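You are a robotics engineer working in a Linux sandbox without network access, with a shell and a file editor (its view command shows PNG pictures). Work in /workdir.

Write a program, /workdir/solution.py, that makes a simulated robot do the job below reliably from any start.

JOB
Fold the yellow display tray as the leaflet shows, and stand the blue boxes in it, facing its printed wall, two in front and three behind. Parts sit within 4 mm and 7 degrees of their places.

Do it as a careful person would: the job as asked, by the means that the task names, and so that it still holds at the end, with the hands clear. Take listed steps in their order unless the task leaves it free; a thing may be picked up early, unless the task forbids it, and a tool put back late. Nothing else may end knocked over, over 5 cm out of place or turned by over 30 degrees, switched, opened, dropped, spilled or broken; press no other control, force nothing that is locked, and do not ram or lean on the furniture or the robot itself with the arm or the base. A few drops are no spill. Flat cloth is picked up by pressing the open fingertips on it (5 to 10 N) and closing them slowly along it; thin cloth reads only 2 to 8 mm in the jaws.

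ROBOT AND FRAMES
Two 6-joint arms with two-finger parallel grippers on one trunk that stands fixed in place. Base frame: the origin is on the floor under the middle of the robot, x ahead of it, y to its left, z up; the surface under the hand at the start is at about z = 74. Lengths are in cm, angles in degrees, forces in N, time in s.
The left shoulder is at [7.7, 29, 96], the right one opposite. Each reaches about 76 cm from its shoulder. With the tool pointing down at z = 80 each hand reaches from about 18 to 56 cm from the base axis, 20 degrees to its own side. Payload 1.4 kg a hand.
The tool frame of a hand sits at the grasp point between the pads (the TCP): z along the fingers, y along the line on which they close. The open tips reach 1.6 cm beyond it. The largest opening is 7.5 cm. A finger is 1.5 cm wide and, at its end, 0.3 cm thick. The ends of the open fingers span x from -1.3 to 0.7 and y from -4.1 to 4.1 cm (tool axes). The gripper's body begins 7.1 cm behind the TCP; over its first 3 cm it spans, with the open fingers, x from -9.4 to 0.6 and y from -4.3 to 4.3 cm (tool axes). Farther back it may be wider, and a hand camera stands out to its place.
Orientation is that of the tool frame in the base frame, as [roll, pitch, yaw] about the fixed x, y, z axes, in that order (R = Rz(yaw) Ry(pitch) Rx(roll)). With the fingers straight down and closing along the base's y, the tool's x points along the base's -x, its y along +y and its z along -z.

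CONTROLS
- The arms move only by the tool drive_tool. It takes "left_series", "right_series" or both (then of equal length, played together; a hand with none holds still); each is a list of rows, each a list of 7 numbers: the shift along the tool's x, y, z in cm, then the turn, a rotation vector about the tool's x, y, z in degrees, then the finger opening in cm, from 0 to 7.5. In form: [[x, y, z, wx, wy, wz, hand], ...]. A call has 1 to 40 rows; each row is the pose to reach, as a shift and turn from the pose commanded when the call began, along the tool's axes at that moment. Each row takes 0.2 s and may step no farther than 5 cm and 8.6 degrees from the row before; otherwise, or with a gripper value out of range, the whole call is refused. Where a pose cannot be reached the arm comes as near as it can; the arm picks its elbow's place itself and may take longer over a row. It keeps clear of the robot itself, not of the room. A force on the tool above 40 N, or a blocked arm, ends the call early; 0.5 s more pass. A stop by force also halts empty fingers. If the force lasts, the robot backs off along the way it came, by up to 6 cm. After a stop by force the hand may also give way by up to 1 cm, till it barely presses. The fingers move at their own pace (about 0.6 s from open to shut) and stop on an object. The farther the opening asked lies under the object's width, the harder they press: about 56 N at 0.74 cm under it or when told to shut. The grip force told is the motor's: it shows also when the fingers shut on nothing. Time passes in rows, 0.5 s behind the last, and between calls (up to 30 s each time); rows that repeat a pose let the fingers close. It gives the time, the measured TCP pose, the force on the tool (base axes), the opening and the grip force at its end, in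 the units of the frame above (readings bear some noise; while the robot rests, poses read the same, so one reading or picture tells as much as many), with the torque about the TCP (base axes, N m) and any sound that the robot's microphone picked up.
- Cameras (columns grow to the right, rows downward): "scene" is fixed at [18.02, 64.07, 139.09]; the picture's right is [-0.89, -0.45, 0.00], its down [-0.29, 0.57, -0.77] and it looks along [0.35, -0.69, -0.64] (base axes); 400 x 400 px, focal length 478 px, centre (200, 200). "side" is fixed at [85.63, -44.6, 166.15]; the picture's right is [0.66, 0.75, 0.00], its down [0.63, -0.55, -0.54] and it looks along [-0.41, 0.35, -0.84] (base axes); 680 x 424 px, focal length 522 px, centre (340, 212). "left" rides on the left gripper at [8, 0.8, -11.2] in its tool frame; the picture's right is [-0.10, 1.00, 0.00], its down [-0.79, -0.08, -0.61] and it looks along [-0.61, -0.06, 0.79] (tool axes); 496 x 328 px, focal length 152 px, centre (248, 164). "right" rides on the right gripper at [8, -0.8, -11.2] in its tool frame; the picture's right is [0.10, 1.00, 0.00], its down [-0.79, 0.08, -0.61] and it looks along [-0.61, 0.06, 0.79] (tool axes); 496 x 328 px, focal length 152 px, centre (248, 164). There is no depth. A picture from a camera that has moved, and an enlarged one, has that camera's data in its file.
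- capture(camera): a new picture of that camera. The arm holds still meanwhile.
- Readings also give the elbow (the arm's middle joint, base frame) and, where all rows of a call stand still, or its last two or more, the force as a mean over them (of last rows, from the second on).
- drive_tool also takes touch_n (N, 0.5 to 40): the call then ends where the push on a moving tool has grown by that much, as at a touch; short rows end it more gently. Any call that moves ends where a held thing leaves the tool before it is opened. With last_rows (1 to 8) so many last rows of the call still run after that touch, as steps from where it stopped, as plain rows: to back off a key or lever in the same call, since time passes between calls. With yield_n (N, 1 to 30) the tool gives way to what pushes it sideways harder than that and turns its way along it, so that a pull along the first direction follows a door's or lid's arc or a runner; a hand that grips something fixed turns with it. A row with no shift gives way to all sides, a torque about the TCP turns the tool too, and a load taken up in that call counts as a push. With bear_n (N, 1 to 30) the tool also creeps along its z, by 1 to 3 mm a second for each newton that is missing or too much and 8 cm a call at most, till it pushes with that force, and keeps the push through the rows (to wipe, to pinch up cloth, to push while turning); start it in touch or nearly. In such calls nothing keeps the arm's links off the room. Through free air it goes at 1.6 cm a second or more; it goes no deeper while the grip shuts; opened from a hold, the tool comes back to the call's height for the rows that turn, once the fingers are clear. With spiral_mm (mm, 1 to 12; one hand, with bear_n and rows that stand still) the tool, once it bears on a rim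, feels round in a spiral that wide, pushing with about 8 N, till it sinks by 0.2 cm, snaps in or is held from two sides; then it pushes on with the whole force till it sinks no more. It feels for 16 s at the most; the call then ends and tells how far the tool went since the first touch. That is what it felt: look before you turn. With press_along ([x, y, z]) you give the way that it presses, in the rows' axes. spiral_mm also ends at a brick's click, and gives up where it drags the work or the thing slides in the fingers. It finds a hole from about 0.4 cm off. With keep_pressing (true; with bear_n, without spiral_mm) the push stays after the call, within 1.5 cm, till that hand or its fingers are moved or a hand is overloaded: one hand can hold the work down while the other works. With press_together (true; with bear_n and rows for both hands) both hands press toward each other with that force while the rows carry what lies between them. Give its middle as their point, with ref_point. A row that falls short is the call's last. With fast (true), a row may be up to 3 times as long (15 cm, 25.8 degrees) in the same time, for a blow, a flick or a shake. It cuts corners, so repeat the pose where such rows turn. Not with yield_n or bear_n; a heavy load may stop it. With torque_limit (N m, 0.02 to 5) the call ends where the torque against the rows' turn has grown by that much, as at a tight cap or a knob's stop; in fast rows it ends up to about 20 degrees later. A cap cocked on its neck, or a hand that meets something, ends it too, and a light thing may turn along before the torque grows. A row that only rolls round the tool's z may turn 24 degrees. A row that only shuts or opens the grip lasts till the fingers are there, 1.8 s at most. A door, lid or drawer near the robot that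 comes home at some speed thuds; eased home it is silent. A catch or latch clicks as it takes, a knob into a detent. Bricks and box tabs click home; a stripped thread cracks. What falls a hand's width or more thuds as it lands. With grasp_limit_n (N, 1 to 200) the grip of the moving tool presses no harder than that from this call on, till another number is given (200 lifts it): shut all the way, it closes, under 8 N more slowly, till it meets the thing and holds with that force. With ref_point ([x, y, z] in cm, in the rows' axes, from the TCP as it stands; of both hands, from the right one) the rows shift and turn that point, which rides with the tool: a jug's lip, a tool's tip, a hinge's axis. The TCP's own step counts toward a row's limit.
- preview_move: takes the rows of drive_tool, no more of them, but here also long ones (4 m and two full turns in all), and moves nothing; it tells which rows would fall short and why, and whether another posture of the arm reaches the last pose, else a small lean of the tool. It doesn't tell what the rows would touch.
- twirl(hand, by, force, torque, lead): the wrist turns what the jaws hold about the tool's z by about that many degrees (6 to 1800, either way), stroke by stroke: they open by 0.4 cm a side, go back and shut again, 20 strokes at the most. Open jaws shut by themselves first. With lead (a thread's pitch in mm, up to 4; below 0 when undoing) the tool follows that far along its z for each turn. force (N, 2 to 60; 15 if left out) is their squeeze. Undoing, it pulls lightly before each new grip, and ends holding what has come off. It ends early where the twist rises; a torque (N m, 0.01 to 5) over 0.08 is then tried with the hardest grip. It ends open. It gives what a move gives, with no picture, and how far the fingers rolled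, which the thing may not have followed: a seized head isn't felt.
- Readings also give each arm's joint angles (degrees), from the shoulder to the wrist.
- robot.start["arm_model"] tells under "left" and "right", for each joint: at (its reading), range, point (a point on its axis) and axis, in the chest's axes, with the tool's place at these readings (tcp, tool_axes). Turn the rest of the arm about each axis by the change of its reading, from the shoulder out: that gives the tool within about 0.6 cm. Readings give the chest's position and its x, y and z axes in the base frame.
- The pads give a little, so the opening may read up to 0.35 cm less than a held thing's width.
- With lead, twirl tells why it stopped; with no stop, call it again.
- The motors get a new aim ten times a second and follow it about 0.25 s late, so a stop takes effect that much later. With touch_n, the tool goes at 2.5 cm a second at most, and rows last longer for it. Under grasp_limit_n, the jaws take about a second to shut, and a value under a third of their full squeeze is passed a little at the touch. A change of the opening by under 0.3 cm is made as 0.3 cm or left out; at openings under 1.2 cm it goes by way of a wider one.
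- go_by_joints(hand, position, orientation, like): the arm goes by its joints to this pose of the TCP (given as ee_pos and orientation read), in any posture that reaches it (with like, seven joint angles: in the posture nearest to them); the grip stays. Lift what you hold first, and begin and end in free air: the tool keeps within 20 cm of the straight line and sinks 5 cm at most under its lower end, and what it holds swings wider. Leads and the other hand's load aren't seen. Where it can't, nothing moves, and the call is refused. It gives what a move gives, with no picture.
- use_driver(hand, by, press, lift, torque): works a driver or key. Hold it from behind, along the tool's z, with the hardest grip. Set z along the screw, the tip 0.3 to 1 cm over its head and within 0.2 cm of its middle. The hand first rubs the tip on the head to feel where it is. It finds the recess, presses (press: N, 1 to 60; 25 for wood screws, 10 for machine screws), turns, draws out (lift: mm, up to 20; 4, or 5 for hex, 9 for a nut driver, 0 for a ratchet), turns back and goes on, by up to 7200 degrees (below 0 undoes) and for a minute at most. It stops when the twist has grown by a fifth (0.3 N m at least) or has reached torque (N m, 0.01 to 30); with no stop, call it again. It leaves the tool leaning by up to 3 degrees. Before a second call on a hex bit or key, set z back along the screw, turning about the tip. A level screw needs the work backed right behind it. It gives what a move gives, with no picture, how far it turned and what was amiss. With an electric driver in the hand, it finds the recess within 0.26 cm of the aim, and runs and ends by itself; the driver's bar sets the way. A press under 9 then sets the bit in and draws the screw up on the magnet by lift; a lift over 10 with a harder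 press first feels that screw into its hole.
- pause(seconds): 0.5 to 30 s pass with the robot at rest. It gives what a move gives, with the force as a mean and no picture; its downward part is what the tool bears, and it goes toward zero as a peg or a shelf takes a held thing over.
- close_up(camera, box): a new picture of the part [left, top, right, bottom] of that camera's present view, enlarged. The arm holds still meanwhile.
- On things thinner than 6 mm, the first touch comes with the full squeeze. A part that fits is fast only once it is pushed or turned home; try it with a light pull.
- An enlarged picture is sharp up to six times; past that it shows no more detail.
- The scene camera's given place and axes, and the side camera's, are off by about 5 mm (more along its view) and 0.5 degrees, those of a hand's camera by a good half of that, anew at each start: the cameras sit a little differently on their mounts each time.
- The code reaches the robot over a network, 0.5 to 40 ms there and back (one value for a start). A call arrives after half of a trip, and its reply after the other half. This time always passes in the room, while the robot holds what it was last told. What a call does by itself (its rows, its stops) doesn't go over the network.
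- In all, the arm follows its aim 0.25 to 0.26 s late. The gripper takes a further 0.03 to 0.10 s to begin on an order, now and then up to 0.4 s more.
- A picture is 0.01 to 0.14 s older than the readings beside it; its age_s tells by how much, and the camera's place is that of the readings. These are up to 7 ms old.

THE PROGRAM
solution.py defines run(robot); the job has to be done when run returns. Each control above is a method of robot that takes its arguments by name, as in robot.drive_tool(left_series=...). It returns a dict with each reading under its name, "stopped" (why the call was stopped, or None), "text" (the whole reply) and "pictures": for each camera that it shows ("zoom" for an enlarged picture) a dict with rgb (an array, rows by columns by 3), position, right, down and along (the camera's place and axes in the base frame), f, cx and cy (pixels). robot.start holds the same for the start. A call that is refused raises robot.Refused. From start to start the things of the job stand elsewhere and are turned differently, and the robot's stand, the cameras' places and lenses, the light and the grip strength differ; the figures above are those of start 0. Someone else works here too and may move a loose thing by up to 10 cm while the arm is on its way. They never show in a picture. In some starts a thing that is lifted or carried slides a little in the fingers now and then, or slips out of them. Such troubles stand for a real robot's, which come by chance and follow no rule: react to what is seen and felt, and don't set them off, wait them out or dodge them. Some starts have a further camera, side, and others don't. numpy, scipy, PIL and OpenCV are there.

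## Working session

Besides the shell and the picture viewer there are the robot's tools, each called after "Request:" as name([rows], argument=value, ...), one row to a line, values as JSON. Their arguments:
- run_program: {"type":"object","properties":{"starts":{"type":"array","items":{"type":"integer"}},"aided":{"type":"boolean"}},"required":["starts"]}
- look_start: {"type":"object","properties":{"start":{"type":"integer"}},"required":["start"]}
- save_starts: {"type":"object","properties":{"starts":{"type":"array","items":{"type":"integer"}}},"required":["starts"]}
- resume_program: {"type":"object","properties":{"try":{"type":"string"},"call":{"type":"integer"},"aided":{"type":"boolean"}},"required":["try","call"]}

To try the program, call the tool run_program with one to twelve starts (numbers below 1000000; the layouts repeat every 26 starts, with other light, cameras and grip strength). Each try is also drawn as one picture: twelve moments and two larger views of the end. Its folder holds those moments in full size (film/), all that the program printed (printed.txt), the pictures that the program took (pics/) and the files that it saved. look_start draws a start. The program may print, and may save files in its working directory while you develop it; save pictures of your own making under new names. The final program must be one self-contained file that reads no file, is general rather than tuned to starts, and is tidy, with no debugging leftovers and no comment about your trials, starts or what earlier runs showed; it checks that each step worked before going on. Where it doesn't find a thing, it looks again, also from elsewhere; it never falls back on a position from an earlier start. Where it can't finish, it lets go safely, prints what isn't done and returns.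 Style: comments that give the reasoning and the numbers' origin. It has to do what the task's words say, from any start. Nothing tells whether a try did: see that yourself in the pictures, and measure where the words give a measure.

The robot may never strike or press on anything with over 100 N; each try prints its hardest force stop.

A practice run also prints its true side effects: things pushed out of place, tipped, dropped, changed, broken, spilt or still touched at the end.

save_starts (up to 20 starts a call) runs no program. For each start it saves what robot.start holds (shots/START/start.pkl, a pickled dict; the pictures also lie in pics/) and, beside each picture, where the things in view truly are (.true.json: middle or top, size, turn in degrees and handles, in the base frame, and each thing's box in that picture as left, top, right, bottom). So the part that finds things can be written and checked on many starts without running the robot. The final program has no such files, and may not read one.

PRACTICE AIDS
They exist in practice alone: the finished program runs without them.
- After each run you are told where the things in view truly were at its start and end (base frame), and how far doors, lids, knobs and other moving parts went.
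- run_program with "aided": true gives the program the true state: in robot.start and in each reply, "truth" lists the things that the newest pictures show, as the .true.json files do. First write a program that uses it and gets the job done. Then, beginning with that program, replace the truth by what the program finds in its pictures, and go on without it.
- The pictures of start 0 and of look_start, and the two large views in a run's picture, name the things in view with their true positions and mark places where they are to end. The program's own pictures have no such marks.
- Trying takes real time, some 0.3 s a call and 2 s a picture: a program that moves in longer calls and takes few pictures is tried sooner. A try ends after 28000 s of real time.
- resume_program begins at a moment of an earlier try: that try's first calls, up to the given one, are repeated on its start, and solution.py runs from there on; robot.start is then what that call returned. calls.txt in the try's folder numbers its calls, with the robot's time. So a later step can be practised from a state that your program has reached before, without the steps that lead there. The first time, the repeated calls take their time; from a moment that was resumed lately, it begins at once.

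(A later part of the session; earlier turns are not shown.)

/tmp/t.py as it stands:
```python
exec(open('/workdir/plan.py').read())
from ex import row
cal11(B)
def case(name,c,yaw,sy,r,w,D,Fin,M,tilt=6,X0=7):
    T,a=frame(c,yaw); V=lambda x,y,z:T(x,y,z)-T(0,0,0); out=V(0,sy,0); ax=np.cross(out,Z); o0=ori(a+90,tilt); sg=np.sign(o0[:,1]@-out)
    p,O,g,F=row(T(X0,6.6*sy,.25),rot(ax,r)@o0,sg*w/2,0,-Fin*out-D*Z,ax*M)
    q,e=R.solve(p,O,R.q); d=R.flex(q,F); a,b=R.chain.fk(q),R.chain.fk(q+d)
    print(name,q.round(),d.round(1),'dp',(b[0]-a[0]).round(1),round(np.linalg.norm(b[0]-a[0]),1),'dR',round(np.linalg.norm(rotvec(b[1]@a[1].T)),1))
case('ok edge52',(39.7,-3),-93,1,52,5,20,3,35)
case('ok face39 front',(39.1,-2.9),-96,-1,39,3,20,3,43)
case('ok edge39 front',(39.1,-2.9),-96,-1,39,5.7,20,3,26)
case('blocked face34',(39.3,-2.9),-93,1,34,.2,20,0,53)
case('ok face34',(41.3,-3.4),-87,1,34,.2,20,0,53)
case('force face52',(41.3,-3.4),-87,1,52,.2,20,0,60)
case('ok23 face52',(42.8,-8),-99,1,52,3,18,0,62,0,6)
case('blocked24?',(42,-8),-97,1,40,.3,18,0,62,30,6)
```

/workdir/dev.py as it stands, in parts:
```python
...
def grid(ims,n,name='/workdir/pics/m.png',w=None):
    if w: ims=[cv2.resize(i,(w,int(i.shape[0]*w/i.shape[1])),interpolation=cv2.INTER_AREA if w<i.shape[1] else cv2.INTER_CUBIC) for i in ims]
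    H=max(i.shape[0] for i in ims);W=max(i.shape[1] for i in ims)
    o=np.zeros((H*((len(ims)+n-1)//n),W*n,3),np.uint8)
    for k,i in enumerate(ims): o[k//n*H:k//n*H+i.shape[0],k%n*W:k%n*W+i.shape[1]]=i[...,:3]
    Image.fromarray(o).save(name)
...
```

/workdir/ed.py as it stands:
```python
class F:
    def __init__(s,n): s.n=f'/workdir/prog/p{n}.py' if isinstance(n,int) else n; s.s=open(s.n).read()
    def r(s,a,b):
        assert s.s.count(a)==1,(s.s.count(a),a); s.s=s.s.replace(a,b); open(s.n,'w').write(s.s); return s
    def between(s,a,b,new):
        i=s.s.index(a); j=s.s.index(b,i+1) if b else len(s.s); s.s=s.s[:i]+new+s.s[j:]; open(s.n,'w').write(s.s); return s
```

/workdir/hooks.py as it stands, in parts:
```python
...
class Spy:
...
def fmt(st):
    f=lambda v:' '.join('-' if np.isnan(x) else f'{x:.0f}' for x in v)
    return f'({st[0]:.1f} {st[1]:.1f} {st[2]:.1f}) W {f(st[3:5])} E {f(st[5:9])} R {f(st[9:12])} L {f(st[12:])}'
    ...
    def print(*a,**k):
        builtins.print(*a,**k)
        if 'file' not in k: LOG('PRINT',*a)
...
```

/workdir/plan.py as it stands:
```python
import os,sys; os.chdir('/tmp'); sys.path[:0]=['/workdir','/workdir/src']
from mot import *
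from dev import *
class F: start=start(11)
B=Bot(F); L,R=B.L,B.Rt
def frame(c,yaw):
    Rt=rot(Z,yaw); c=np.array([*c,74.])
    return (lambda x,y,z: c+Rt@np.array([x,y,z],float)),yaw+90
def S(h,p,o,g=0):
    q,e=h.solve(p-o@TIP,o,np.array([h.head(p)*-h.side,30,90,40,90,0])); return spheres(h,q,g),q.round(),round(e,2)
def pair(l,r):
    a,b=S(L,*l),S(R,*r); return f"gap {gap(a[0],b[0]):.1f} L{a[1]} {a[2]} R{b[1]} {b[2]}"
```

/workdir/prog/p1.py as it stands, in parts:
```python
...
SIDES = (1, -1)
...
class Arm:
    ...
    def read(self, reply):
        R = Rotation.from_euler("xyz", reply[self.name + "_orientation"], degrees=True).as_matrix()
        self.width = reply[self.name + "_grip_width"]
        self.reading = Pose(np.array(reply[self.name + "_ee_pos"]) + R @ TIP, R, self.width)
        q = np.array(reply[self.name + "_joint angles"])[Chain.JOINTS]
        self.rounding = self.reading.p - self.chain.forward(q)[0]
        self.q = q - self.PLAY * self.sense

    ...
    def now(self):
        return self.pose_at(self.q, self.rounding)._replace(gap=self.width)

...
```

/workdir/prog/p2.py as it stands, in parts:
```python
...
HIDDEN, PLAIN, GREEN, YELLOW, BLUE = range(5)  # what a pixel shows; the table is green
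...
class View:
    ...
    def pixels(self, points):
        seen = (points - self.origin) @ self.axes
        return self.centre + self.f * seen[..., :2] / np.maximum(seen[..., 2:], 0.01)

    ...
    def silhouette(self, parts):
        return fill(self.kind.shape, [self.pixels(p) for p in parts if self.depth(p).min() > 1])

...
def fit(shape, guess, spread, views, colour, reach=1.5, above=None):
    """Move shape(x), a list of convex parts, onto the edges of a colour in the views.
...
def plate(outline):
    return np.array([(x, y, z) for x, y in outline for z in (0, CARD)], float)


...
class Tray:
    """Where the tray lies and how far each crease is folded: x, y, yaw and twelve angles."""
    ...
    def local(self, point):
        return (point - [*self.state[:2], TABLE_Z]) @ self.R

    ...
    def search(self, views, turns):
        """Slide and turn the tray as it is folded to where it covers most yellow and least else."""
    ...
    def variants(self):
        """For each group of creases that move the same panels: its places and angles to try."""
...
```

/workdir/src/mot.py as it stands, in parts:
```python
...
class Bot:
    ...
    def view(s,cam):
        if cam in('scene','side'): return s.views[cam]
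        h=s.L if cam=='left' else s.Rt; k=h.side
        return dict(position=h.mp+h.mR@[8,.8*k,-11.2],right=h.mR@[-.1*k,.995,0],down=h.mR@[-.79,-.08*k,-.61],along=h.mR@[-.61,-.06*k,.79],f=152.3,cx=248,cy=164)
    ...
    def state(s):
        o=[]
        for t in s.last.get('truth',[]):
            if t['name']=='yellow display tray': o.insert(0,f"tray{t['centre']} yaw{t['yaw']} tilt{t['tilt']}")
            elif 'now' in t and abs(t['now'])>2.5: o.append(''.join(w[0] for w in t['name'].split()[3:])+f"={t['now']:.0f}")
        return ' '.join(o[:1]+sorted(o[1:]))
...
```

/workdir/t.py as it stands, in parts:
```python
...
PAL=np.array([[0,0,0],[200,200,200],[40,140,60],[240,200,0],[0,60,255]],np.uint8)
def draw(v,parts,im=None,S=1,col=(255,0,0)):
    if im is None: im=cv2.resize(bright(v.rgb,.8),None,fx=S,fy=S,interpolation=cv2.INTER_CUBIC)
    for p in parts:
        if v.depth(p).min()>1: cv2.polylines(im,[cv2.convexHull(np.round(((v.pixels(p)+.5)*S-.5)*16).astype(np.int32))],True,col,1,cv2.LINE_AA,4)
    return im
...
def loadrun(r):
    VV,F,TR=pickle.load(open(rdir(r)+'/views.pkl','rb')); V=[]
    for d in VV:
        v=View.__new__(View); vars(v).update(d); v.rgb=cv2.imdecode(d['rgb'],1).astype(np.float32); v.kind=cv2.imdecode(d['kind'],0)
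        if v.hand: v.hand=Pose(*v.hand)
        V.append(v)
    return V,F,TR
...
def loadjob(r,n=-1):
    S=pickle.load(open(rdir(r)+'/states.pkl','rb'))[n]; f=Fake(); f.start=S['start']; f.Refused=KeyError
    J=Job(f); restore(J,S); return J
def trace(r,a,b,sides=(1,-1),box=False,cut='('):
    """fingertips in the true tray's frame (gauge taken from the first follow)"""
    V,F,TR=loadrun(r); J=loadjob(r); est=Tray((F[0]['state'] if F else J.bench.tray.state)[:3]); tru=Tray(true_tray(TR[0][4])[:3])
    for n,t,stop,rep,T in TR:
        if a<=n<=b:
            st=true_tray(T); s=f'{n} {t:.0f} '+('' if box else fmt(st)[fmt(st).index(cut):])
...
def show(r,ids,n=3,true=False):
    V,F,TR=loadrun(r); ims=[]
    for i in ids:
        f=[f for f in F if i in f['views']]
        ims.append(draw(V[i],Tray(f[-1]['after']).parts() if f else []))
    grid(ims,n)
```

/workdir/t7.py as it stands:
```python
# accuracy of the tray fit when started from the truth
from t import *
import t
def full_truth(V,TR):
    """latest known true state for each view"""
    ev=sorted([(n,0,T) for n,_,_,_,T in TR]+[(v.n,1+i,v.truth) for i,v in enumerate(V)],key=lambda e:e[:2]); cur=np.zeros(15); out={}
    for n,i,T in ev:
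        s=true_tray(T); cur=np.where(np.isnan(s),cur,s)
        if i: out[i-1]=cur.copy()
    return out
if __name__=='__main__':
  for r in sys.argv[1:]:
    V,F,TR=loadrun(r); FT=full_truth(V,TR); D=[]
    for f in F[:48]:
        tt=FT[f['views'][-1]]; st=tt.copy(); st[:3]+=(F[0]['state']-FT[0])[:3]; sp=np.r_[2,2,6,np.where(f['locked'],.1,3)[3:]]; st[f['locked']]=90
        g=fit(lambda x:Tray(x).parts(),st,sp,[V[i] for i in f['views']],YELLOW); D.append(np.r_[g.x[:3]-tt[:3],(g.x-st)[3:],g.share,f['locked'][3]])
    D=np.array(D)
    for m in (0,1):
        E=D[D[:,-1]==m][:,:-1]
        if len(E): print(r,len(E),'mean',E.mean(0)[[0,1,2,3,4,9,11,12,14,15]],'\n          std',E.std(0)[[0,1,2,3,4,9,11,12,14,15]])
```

```bash
cd /workdir && export OMP_NUM_THREADS=1 OPENBLAS_NUM_THREADS=1 && python3 - <<'E'
from ed import F
F(2).between("    def follow(self, views, options=()):","def blank_in_camera",'''    def variants(self):
        """For each group of creases that move the same panels: its places and angles to try."""
        for sy in SIDES:
            ears = [self.EARS[sx, sy] for sx in SIDES]
            yield [self.WALLS[sy]] + ears, [(wall, *pair) for wall in range(0, 101, 10)
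                                            for pair in (self.state[ears], (-30, -30))]
        for ear in self.EARS.values():
            yield [ear], np.arange(-45, 91, 15)[:, None]
        for end in self.ENDS.values():
            yield end, list(itertools.product((0, 15, 32, 50, 70, 90), (0, 25, 50, 75), (0, 25, 55, 100)))
        for crease in range(3, 15):
            yield [crease], self.state[crease] + np.array([[-10], [-6], [-3], [3], [6], [10]])

    def follow(self, views, worked=(), expected=()):
        """Update the state from views; returns whether they show the tray well. worked names the
        creases that were just moved, and expected the angles that they should have now."""
        guess, spread = self.state.copy(), np.r_[2, 2, 6, np.where(self.locked, 0.1, 2.0)[3:]]
        guess[list(worked)], spread[list(worked)] = expected, 6
        worths = [self.WORTH[view.kind] for view in views]

        def score(state):  # a crease that hardly shows keeps its guess: a change costs pixels
            parts = Tray(state).parts()
            doubt = np.minimum(np.abs(state - guess), 20)[3:] @ (16 / spread[3:])
            return sum(np.vdot(w, view.silhouette(parts)) for w, view in zip(worths, views)) - doubt

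        elsewhere = Tray(guess)
        elsewhere.search(views, np.arange(-44, 45, 4))
        elsewhere.search(views, np.arange(-4, 5, 2))  # its shadow changes with its place
        moved = (np.abs(elsewhere.state - guess)[:3] > [0.8, 0.8, 3]).any()
        fits = []
        for tray in [Tray(guess)] + [elsewhere] * int(moved):
            tray.state[:3] = fit(lambda x: Tray(np.r_[x, guess[3:]]).parts(), tray.state[:3],
                                 spread[:3], views, YELLOW).x
            for places, angles in tray.variants():
                trials = np.tile(tray.state, (1 + len(angles), 1))
                trials[1:, places] = angles
                tray.state = max(np.unique(np.where(self.locked, guess, trials), axis=0), key=score)
            fits.append(fit(lambda x: Tray(x).parts(), tray.state, spread, views, YELLOW, 0.8))
        found = max(fits, key=lambda found: score(found.x))
        if found.matched < 40 or found.share < 0.55:
            return False
        self.state = np.where(self.locked, guess, found.x)
        return True


''')
E
cat > t9.py <<'E'
# replay the tracker over a recorded run
from t import *
from t7 import full_truth
for r in sys.argv[1:]:
    V,F,TR=loadrun(r); FT=full_truth(V,TR); T=Tray(F[0]['state']); g=(F[0]['state']-FT[0])[:3]; t0=time.time()
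    for f in F[:36]:
        w,e=f.get('worked',[]),f.get('expected',[])
        for p,c in f.get('options',()):
            c0=c[0] if len(c)<10 else np.interp(T.state[p],[0,12,24,30,65,90],[12,27,65,70,88,93])
            w=w+list(np.atleast_1d(p)); e=e+list(np.atleast_1d(c0))
        T.locked=f['locked']; T.state[T.locked]=90
        ok=T.follow([V[i] for i in f['views']],w,e); tt=FT[f['views'][-1]]; d=T.state-tt; d[:3]-=g
        if not ok or np.abs(d[3:]).max()>4.5 or np.abs(d[:2]).max()>.35: print(f['n'],f['views'],ok,fmt(T.state)[20:],d[:3],{int(i):round(tt[i]) for i in np.where(np.abs(d)>4.5)[0]})
    print(r,len(F[:36]),time.time()-t0)
E
python3 t9.py 067_start2 > /tmp/a 2>&1 & python3 t9.py 067_start0 067_start1; wait; cat /tmp/a
```

```text
067_start0 15 9.53793740272522
274 [60, 63] True 24 94 E -2 -40 -1 -39 R 1 0 18 L 2 -1 31 [-0.02 -0.    0.19] {14: 36}
297 [66, 69] True 25 94 E -2 -40 -1 -39 R 1 -0 18 L 4 -2 31 [ 0.01 -0.04  0.77] {14: 36}
320 [72, 75] True 24 93 E -2 -40 -2 -39 R 1 -0 18 L 2 0 30 [-0.07 -0.03  0.06] {14: 36}
067_start1 16 9.497571468353271
215 [47, 48] True 26 98 E 0 -43 1 -35 R 2 1 19 L 1 0 22 [ 0.06 -0.04  0.5 ] {4: 93}
239 [51, 52] True 84 98 E -22 -42 -21 -35 R 1 -1 20 L -0 1 22 [0.15 0.03 0.42] {4: 93}
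293 [61, 62] True 86 93 E 82 87 85 84 R 90 74 105 L 0 1 23 [ 0.14 -0.08  0.05] {4: 87, 5: 90}
305 [63, 64] True 87 96 E 90 90 85 84 R 90 90 90 L 0 1 23 [ 0.12  0.04 -0.05] {4: 88}
321 [65, 66] True 89 97 E 90 90 51 41 R 90 90 90 L 2 49 4 [0.11 0.28 0.73] {4: 89, 7: 85, 8: 83, 13: 30, 14: 22}
325 [67, 68] True 89 96 E 90 90 47 40 R 90 90 90 L 2 0 51 [ 0.08 -0.36  0.79] {4: 89, 7: 85, 8: 83, 13: 30, 14: 22}
334 [69, 70] True 89 97 E 90 90 48 40 R 90 90 90 L 3 0 51 [ 0.04 -0.3   0.75] {4: 89, 7: 84, 8: 83, 13: 30, 14: 22}
345 [71, 72] True 88 99 E 90 90 48 40 R 90 90 90 L 5 1 51 [0.08 0.   0.18] {4: 89, 7: 83, 8: 83, 13: 30, 14: 22}
354 [73, 74] True 88 99 E 90 90 48 40 R 90 90 90 L 6 1 51 [ 0.   -0.05 -0.09] {4: 89, 7: 83, 8: 83, 13: 30, 14: 22}
369 [75, 76] True 89 98 E 90 90 85 91 R 90 90 90 L 91 75 105 [ 0.11  0.19 -0.04] {4: 88}
440 [90] True 90 90 E 90 90 90 90 R 90 90 90 L 90 90 90 [ 0.13  0.62 -0.22] {}
067_start2 36 16.555666208267212
```

```bash
cd /workdir && export OMP_NUM_THREADS=1 && cat >> t.py <<'E'
def crop(v,parts,im,S,W=500,H=400):
    c=(v.pixels(np.vstack(parts)).clip(0,[495,327])); c=((c.min(0)+c.max(0))/2*S).astype(int); x=np.clip(c[0]-W//2,0,im.shape[1]-W); y=np.clip(c[1]-H//2,0,im.shape[0]-H); return im[y:y+H,x:x+W]
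def showtrue(r,ids,S=2,kind=True):
    from t7 import full_truth
    V,F,TR=loadrun(r); FT=full_truth(V,TR); g=np.r_[(F[0]['state']-FT[0])[:3],np.zeros(12)]; A=[];B=[]
    for i in ids:
        P=Tray(FT[i]+g).parts(); v=V[i]
        A.append(crop(v,P,draw(v,[] if kind else P,S=S),S)); B.append(crop(v,P,draw(v,P,cv2.resize(PAL[v.kind],None,fx=S,fy=S,interpolation=0),S),S))
    grid(A+B*kind,len(ids) if kind else 3)
E
python3 -c "
from t import *
showtrue('067_start2',[65,66,90],2)"
```

```text
(no output)
```

View /workdir/pics/m.png

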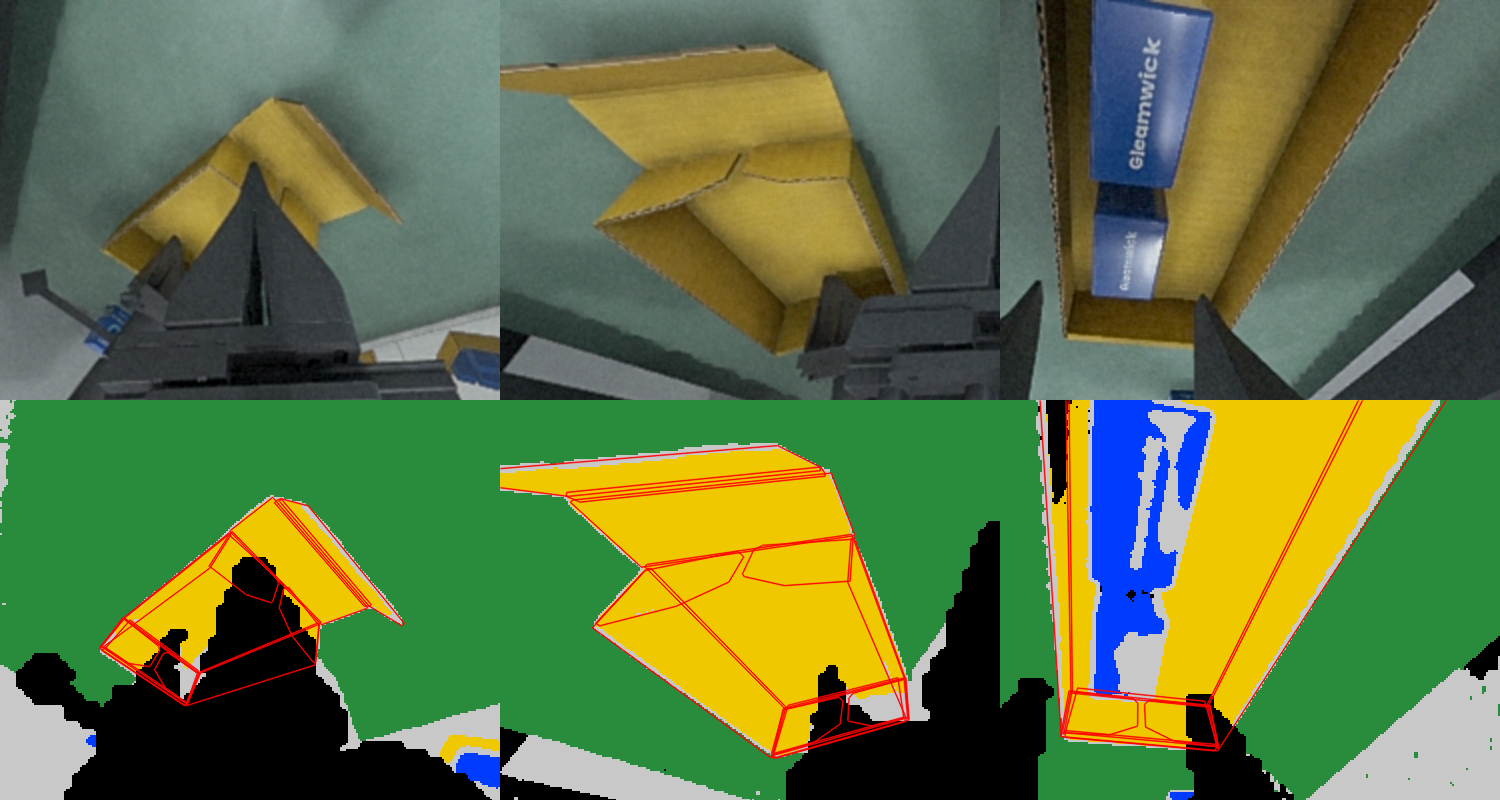

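```bash
cd /workdir && export OMP_NUM_THREADS=1 OPENBLAS_NUM_THREADS=1 && python3 - <<'E'
from ed import F
f=F(2)
f.between("    def variants(self):","def blank_in_camera",'''    def variants(self):
        """For each group of creases that move the same panels: its places and angles to try."""
        for end in self.ENDS.values():
            yield end, list(itertools.product((0, 15, 32, 50, 70, 90), (0, 25, 50, 75), (0, 25, 55, 100)))
        for sy in SIDES:
            ears = [self.EARS[sx, sy] for sx in SIDES]
            yield [self.WALLS[sy]] + ears, [(wall, *pair) for wall in range(0, 101, 10)
                                            for pair in (self.state[ears], (-30, -30))]
        for ear in self.EARS.values():
            yield [ear], np.arange(-45, 91, 15)[:, None]
        for crease in range(3, 15):
            yield [crease], self.state[crease] + np.array([[-10], [-6], [-3], [3], [6], [10]])

    def follow(self, views, worked=(), expected=()):
        """Update the state from views; returns whether they show the tray well. worked names the
        creases that were just moved, and expected the angles that they should have now."""
        guess, spread = self.state.copy(), np.r_[0.1, 0.1, 0.4, np.where(self.locked, 0.1, 2.0)[3:]]
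        guess[list(worked)], spread[list(worked)] = expected, 6
        worths = [self.WORTH[view.kind] for view in views]

        def score(state):  # a crease that hardly shows keeps its guess: a change costs pixels
            parts = Tray(state).parts()
            cover = sum(np.vdot(worth, view.silhouette([p[view.near_face(p)] for p in parts]))
                        for worth, view in zip(worths, views))
            return cover - np.minimum(np.abs(state - guess), 20)[3:] @ (16 / spread[3:])

        elsewhere = Tray(guess)
        elsewhere.search(views, np.arange(-44, 45, 4))
        elsewhere.search(views, np.arange(-4, 5, 2))  # its shadow changes with its place
        starts = [(Tray(guess), spread[:3])]
        if (np.abs(elsewhere.state - guess)[:3] > [0.8, 0.8, 3]).any():
            starts.append((elsewhere, [2, 2, 6]))
        fits = []
        for tray, leeway in starts:
            tray.state[:3] = fit(lambda x: Tray(np.r_[x, guess[3:]]).parts(), tray.state[:3],
                                 leeway, views, YELLOW).x
            for places, angles in tray.variants():
                trials = np.tile(tray.state, (1 + len(angles), 1))
                trials[1:, places] = angles
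                tray.state = max(np.unique(np.where(self.locked, guess, trials), axis=0), key=score)
            fits.append(fit(lambda x: Tray(x).parts(), tray.state, spread, views, YELLOW, 0.8))
        found = fits[-1] if score(fits[-1].x) > 1.03 * score(fits[0].x) else fits[0]
        if found.matched < 40 or found.share < 0.55:
            return False
        self.state = np.where(self.locked, guess, found.x)
        return True


''')
f.r('''    def outline(self, parts, colour):''','''    def near_face(self, plate):
        """The corners of a card's face that is turned this way; its cut edges are grey."""
        return np.arange(int((plate[1] - plate[0]) @ (self.origin - plate[0]) > 0), len(plate), 2)

    def outline(self, parts, colour):''')
f.r('''            corner, shown = self.pixels(part), np.arange(len(part))
            if colour == YELLOW:  # card has grey cut edges: only the face turned this way counts
                shown = shown[int((part[1] - part[0]) @ (self.origin - part[0]) > 0)::2]
''','''            corner = self.pixels(part)
            shown = self.near_face(part) if colour == YELLOW else np.arange(len(part))
''')
E
python3 t9.py 067_start2 > /tmp/a 2>&1 & python3 t9.py 067_start0 067_start1; wait; cat /tmp/a; python3 -c "
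from t import *
trace('067_start2',386,397,sides=(1,),box=True)
trace('067_start2',430,439,sides=(1,),box=True)"
```

```text
286 [64, 67] True 25 87 E -3 -33 -2 -35 R 2 -6 23 L 1 -0 17 [-0.08 -0.18 -0.33] {10: 0}
309 [70, 73] True 24 87 E -3 -34 -2 -35 R 2 -8 24 L 1 -1 17 [-0.11 -0.24  0.16] {10: 0}
067_start0 15 10.44612169265747
140 [36, 37] True -1 -2 E -1 1 -1 -4 R -1 2 18 L 0 1 32 [-0.17 -0.12  0.3 ] {14: 36}
154 [38, 39] True 0 14 E -0 1 -0 -4 R 1 1 18 L 1 1 32 [ 0.05 -0.14  0.17] {14: 36}
190 [44, 45] True 1 89 E 0 -33 -0 -35 R 2 -5 21 L 2 1 32 [-0.05 -0.12  0.56] {10: 0}
204 [46, 47] True -0 93 E -0 -39 0 -35 R 2 -6 23 L 2 1 32 [-0.05  0.02  1.08] {10: 0}
220 [48, 49] True 10 94 E -1 -40 1 -35 R 2 -8 24 L 2 1 32 [-0.03 -0.04  0.48] {10: 0}
231 [50, 51] True 24 95 E -1 -40 1 -35 R 2 -9 25 L 2 1 32 [-0.03 -0.    0.86] {10: 0, 11: 20}
251 [54, 57] True 25 92 E -2 -39 -1 -38 R 1 -9 26 L 1 1 31 [-0.03  0.    0.83] {10: 0, 11: 20, 14: 36}
274 [60, 63] True 24 92 E -2 -39 -1 -39 R 2 -11 27 L 2 0 31 [-0.02  0.    0.19] {10: 0, 11: 20, 14: 36}
297 [66, 69] True 25 92 E -2 -39 -1 -39 R 3 -13 28 L 2 0 31 [ 0.   -0.04  0.8 ] {10: 0, 11: 20, 14: 36}
320 [72, 75] True 24 92 E -2 -39 -2 -39 R 2 -12 28 L 2 0 31 [-0.07 -0.03  0.05] {10: 0, 11: 20, 14: 36}
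067_start1 16 10.001402854919434
114 [31, 32] True -1 1 E 1 1 0 -1 R 2 -1 22 L 1 -5 24 [-0.08  0.03  0.66] {13: 0}
150 [37, 38] True 1 31 E 1 0 0 -1 R 3 -6 23 L 2 -5 24 [ 0.13  0.05 -0.04] {10: 0}
160 [39, 40] True 2 70 E 1 -1 0 -1 R 3 -5 23 L 2 -4 25 [0.16 0.06 0.77] {10: 0}
174 [41, 42] True 2 88 E 1 -34 0 -35 R 3 -7 25 L 2 -4 25 [0.13 0.01 0.55] {10: 0}
188 [43, 44] True 1 93 E 0 -41 0 -35 R 3 -6 25 L 2 -4 25 [0.05 0.05 0.2 ] {10: 0}
204 [45, 46] True 13 94 E -0 -41 -1 -35 R 3 -8 26 L 2 -5 24 [0.09 0.07 0.42] {10: 0, 13: 0}
215 [47, 48] True 26 95 E 0 -41 0 -35 R 3 -10 28 L 2 -5 24 [ 0.06 -0.02  0.49] {10: 0, 11: 22, 13: 0}
225 [49, 50] True 63 94 E 0 -41 0 -35 R 3 -12 29 L 2 -5 24 [0.01 0.12 0.54] {10: 0, 11: 22, 13: 0}
239 [51, 52] True 84 95 E -21 -41 -21 -35 R 2 -10 30 L 1 -4 25 [0.14 0.03 0.41] {10: 0, 11: 22}
251 [53, 54] True 85 92 E -22 -41 84 -40 R 2 -10 30 L -0 -3 26 [0.15 0.18 0.29] {10: 0, 11: 22, 14: 20}
260 [55, 56] True 84 92 E -23 -41 84 84 R 3 -10 30 L 0 -3 25 [0.18 0.25 0.67] {10: 0, 11: 22, 14: 20}
272 [57, 58] True 84 90 E 84 -41 85 84 R 2 -9 30 L 1 -3 26 [ 0.13 -0.12 -0.07] {10: 0, 11: 22, 14: 20}
281 [59, 60] True 84 90 E 84 84 85 84 R 1 -7 29 L 1 -3 26 [ 0.1  -0.1  -0.26] {10: 0, 11: 22, 14: 20}
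293 [61, 62] True 85 89 E 82 84 85 84 R 90 75 105 L 1 -3 26 [ 0.16 -0.08  0.06] {5: 90, 6: 90, 14: 20}
305 [63, 64] True 87 89 E 90 90 85 84 R 90 90 90 L 1 -3 26 [ 0.13  0.04 -0.02] {14: 20}
321 [65, 66] True 88 89 E 90 90 85 84 R 90 90 90 L 2 48 5 [0.1  0.17 0.78] {13: 30, 14: 22}
325 [67, 68] True 89 89 E 90 90 85 84 R 90 90 90 L 1 49 5 [0.11 0.11 0.71] {13: 30, 14: 22}
334 [69, 70] True 89 90 E 90 90 85 84 R 90 90 90 L 1 47 6 [0.07 0.09 0.74] {13: 30, 14: 22}
345 [71, 72] True 88 88 E 90 90 85 84 R 90 90 90 L 1 47 6 [0.08 0.01 0.19] {13: 30, 14: 22}
354 [73, 74] True 88 87 E 90 90 86 84 R 90 90 90 L 2 48 6 [ 0.01 -0.06 -0.01] {13: 30, 14: 22}
369 [75, 76] True 89 87 E 90 90 84 83 R 90 90 90 L 90 75 105 [ 0.12  0.17 -0.05] {7: 90, 8: 90}
440 [90] True 90 90 E 90 90 90 90 R 90 90 90 L 90 90 90 [ 0.11  0.51 -0.15] {}
067_start2 36 17.72588086128235
387 787  | [29.24 20.08  9.65] w5.83 F[-5  0  1] z-axis [ 0.02  0.26 -0.96] box [29.2  19.62  4.1 ] -89.0 0 
388 789  | [29.34 20.14  6.61] w5.83 F[0 0 1] z-axis [ 0.02  0.26 -0.96] box [29.2  19.62  4.1 ] -89.0 0 
389 790  | [29.04 20.11  5.75] w5.83 F[ 4 -2  1] z-axis [ 0.02  0.26 -0.96] box [29.2  19.62  4.1 ] -89.0 0 
390 793  | [28.97 19.98  5.26] w3.61 F[-1 -1  0] z-axis [ 0.02  0.26 -0.97] box [29.2  19.62  4.1 ] -89.0 0 
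391 794  | [29.21 19.83  6.43] w3.61 F[-6  1 -3] z-axis [ 0.02  0.24 -0.97] box [29.22 19.42  5.1 ] -89.0 1 
392 797  | [ 5.97  3.1  12.37] w3.61 F[-2 -1 -1] z-axis [-0.23 -0.   -0.97] box [ 6.17  2.95 11.2 ] 0.0 2 
394 798  | [ 6.4   3.24 12.03] w3.61 F[ 3  3 -2] z-axis [-0.24  0.   -0.97] box [ 6.47  2.97 10.8 ] 0.0 2 
395 800  | [6.55 3.   5.97] w3.61 F[1 2 1] z-axis [-0.23 -0.   -0.97] box [6.59 2.68 4.9 ] 0.0 2 
396 802  | [6.4  2.9  5.47] w3.61 F[-5 -3  3] z-axis [-0.23 -0.01 -0.97] box [6.59 2.68 4.5 ] 0.0 2 
397 805  | [ 6.32  3.28 11.01] w7.50 F[ 0  0 -2] z-axis [-0.23 -0.   -0.97] box [6.7  2.59 4.4 ] 1.0 0 
430 854  | [22.16 19.56  6.39] w5.70 F[1 1 2] z-axis [-0.02  0.26 -0.97] box [22.12 19.1   4.1 ] -80.0 0 
431 855  | [22.16 19.56  5.56] w5.70 F[1 0 1] z-axis [-0.02  0.26 -0.97] box [22.12 19.1   4.1 ] -80.0 0 
432 858  | [22.15 19.59  5.23] w3.61 F[-4  1  1] z-axis [-0.02  0.26 -0.97] box [22.12 19.1   4.1 ] -80.0 0 
433 859  | [22.23 19.28  6.63] w3.61 F[ 4  0 -3] z-axis [-0.02  0.24 -0.97] box [22.25 18.81  5.3 ] -80.0 1 
434 863  | [-0.41  2.54 14.77] w3.61 F[-4 -2 -2] z-axis [-0.24 -0.   -0.97] box [-0.12  2.5  13.7 ] 1.0 2 
436 864  | [-0.33  3.01 14.64] w3.61 F[ 0  1 -2] z-axis [-0.24 -0.01 -0.97] box [-0.24  2.79 13.5 ] 2.0 2 
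437 866  | [-0.36  2.87  5.7 ] w3.61 F[ 0 -1  1] z-axis [-0.24 -0.   -0.97] box [-0.04  2.81  4.6 ] 2.0 1 
438 867  | [-0.23  3.01  5.45] w3.61 F[0 0 4] z-axis [-0.24 -0.   -0.97] box [-0.04  2.81  4.4 ] 2.0 1 
439 871  | [-0.12  3.19 10.82] w7.50 F[-1  0 -2] z-axis [-0.24 -0.01 -0.97] box [-0.04  2.71  4.4 ] 1.0 0 
```

```bash
cd /workdir && export OMP_NUM_THREADS=1 OPENBLAS_NUM_THREADS=1 && python3 - <<'E'
from t import *
from t7 import full_truth
V,F,TR=loadrun('067_start2'); FT=full_truth(V,TR); J=loadjob('067_start2'); arm=J.bench.arms[1]
for f in F:
    if 376<f['n']<445: print(f['n'],f['views'],f['after'][:3],FT[f['views'][-1]][:3], V[f['views'][-1]].arm, Tray(f['after']).local(V[f['views'][-1]].origin))
for a,b in ((392,397),(434,439)):
    T=Tray([f for f in F if a<f['n']<b][0]['after'])
    for n,t,stop,rep,tr in TR:
        if a<=n<=b: arm.sense*=0; arm.read(rep); print(n,T.local(arm.now.p),arm.q)
show('067_start2',[80,81,83,89,90,92],3)
E
```

```text
381 [77, 78] [ 36.56  -2.43 -94.57] [ 37.9  -2.7 -95. ] -1 [-27.08 -11.57  23.77]
393 [80] [ 36.45  -2.7  -94.66] [ 37.9  -2.8 -95. ] 1 [16.75  3.5  22.97]
398 [81] [ 36.43  -2.73 -94.38] [ 37.9  -2.8 -95. ] 1 [16.98  3.61 21.59]
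407 [83] [ 36.45  -2.76 -94.46] [ 37.9  -2.8 -95. ] 1 [14.4   3.51 19.79]
412 [84] [ 36.23  -2.66 -94.35] [ 37.9  -2.8 -95. ] 1 [14.18  3.86 23.95]
435 [89] [ 36.42  -2.73 -94.  ] [ 37.9  -2.8 -95. ] 1 [10.41  3.06 25.37]
440 [90] [ 36.49  -2.72 -94.21] [ 37.9  -2.8 -95. ] 1 [10.52  3.59 21.34]
392 [ 6.02  2.88 12.37] [ 31.9  26.9  92.4  50.   78.5 -49.8]
394 [ 6.44  3.01 12.03] [ 31.3  26.5  93.8  48.8  78.4 -50.3]
395 [6.6  2.77 5.97] [ 31.5  31.2 101.4  36.7  78.4 -50.1]
396 [6.45 2.67 5.47] [ 31.7  32.  101.4  36.2  78.4 -50. ]
397 [ 6.37  3.05 11.01] [ 31.4  27.7  94.4  47.3  78.4 -50.2]
434 [-0.37  2.42 14.77] [ 39.   33.8  76.   58.   79.3 -43.1]
436 [-0.28  2.89 14.64] [ 38.5  34.4  75.3  58.1  79.  -44. ]
437 [-0.32  2.76  5.7 ] [ 38.9  39.3  88.3  39.9  79.1 -43.7]
438 [-0.19  2.9   5.45] [ 38.6  39.6  88.4  39.6  79.1 -43.8]
439 [-0.07  3.07 10.82] [ 38.2  36.   81.5  50.4  79.  -44. ]
```

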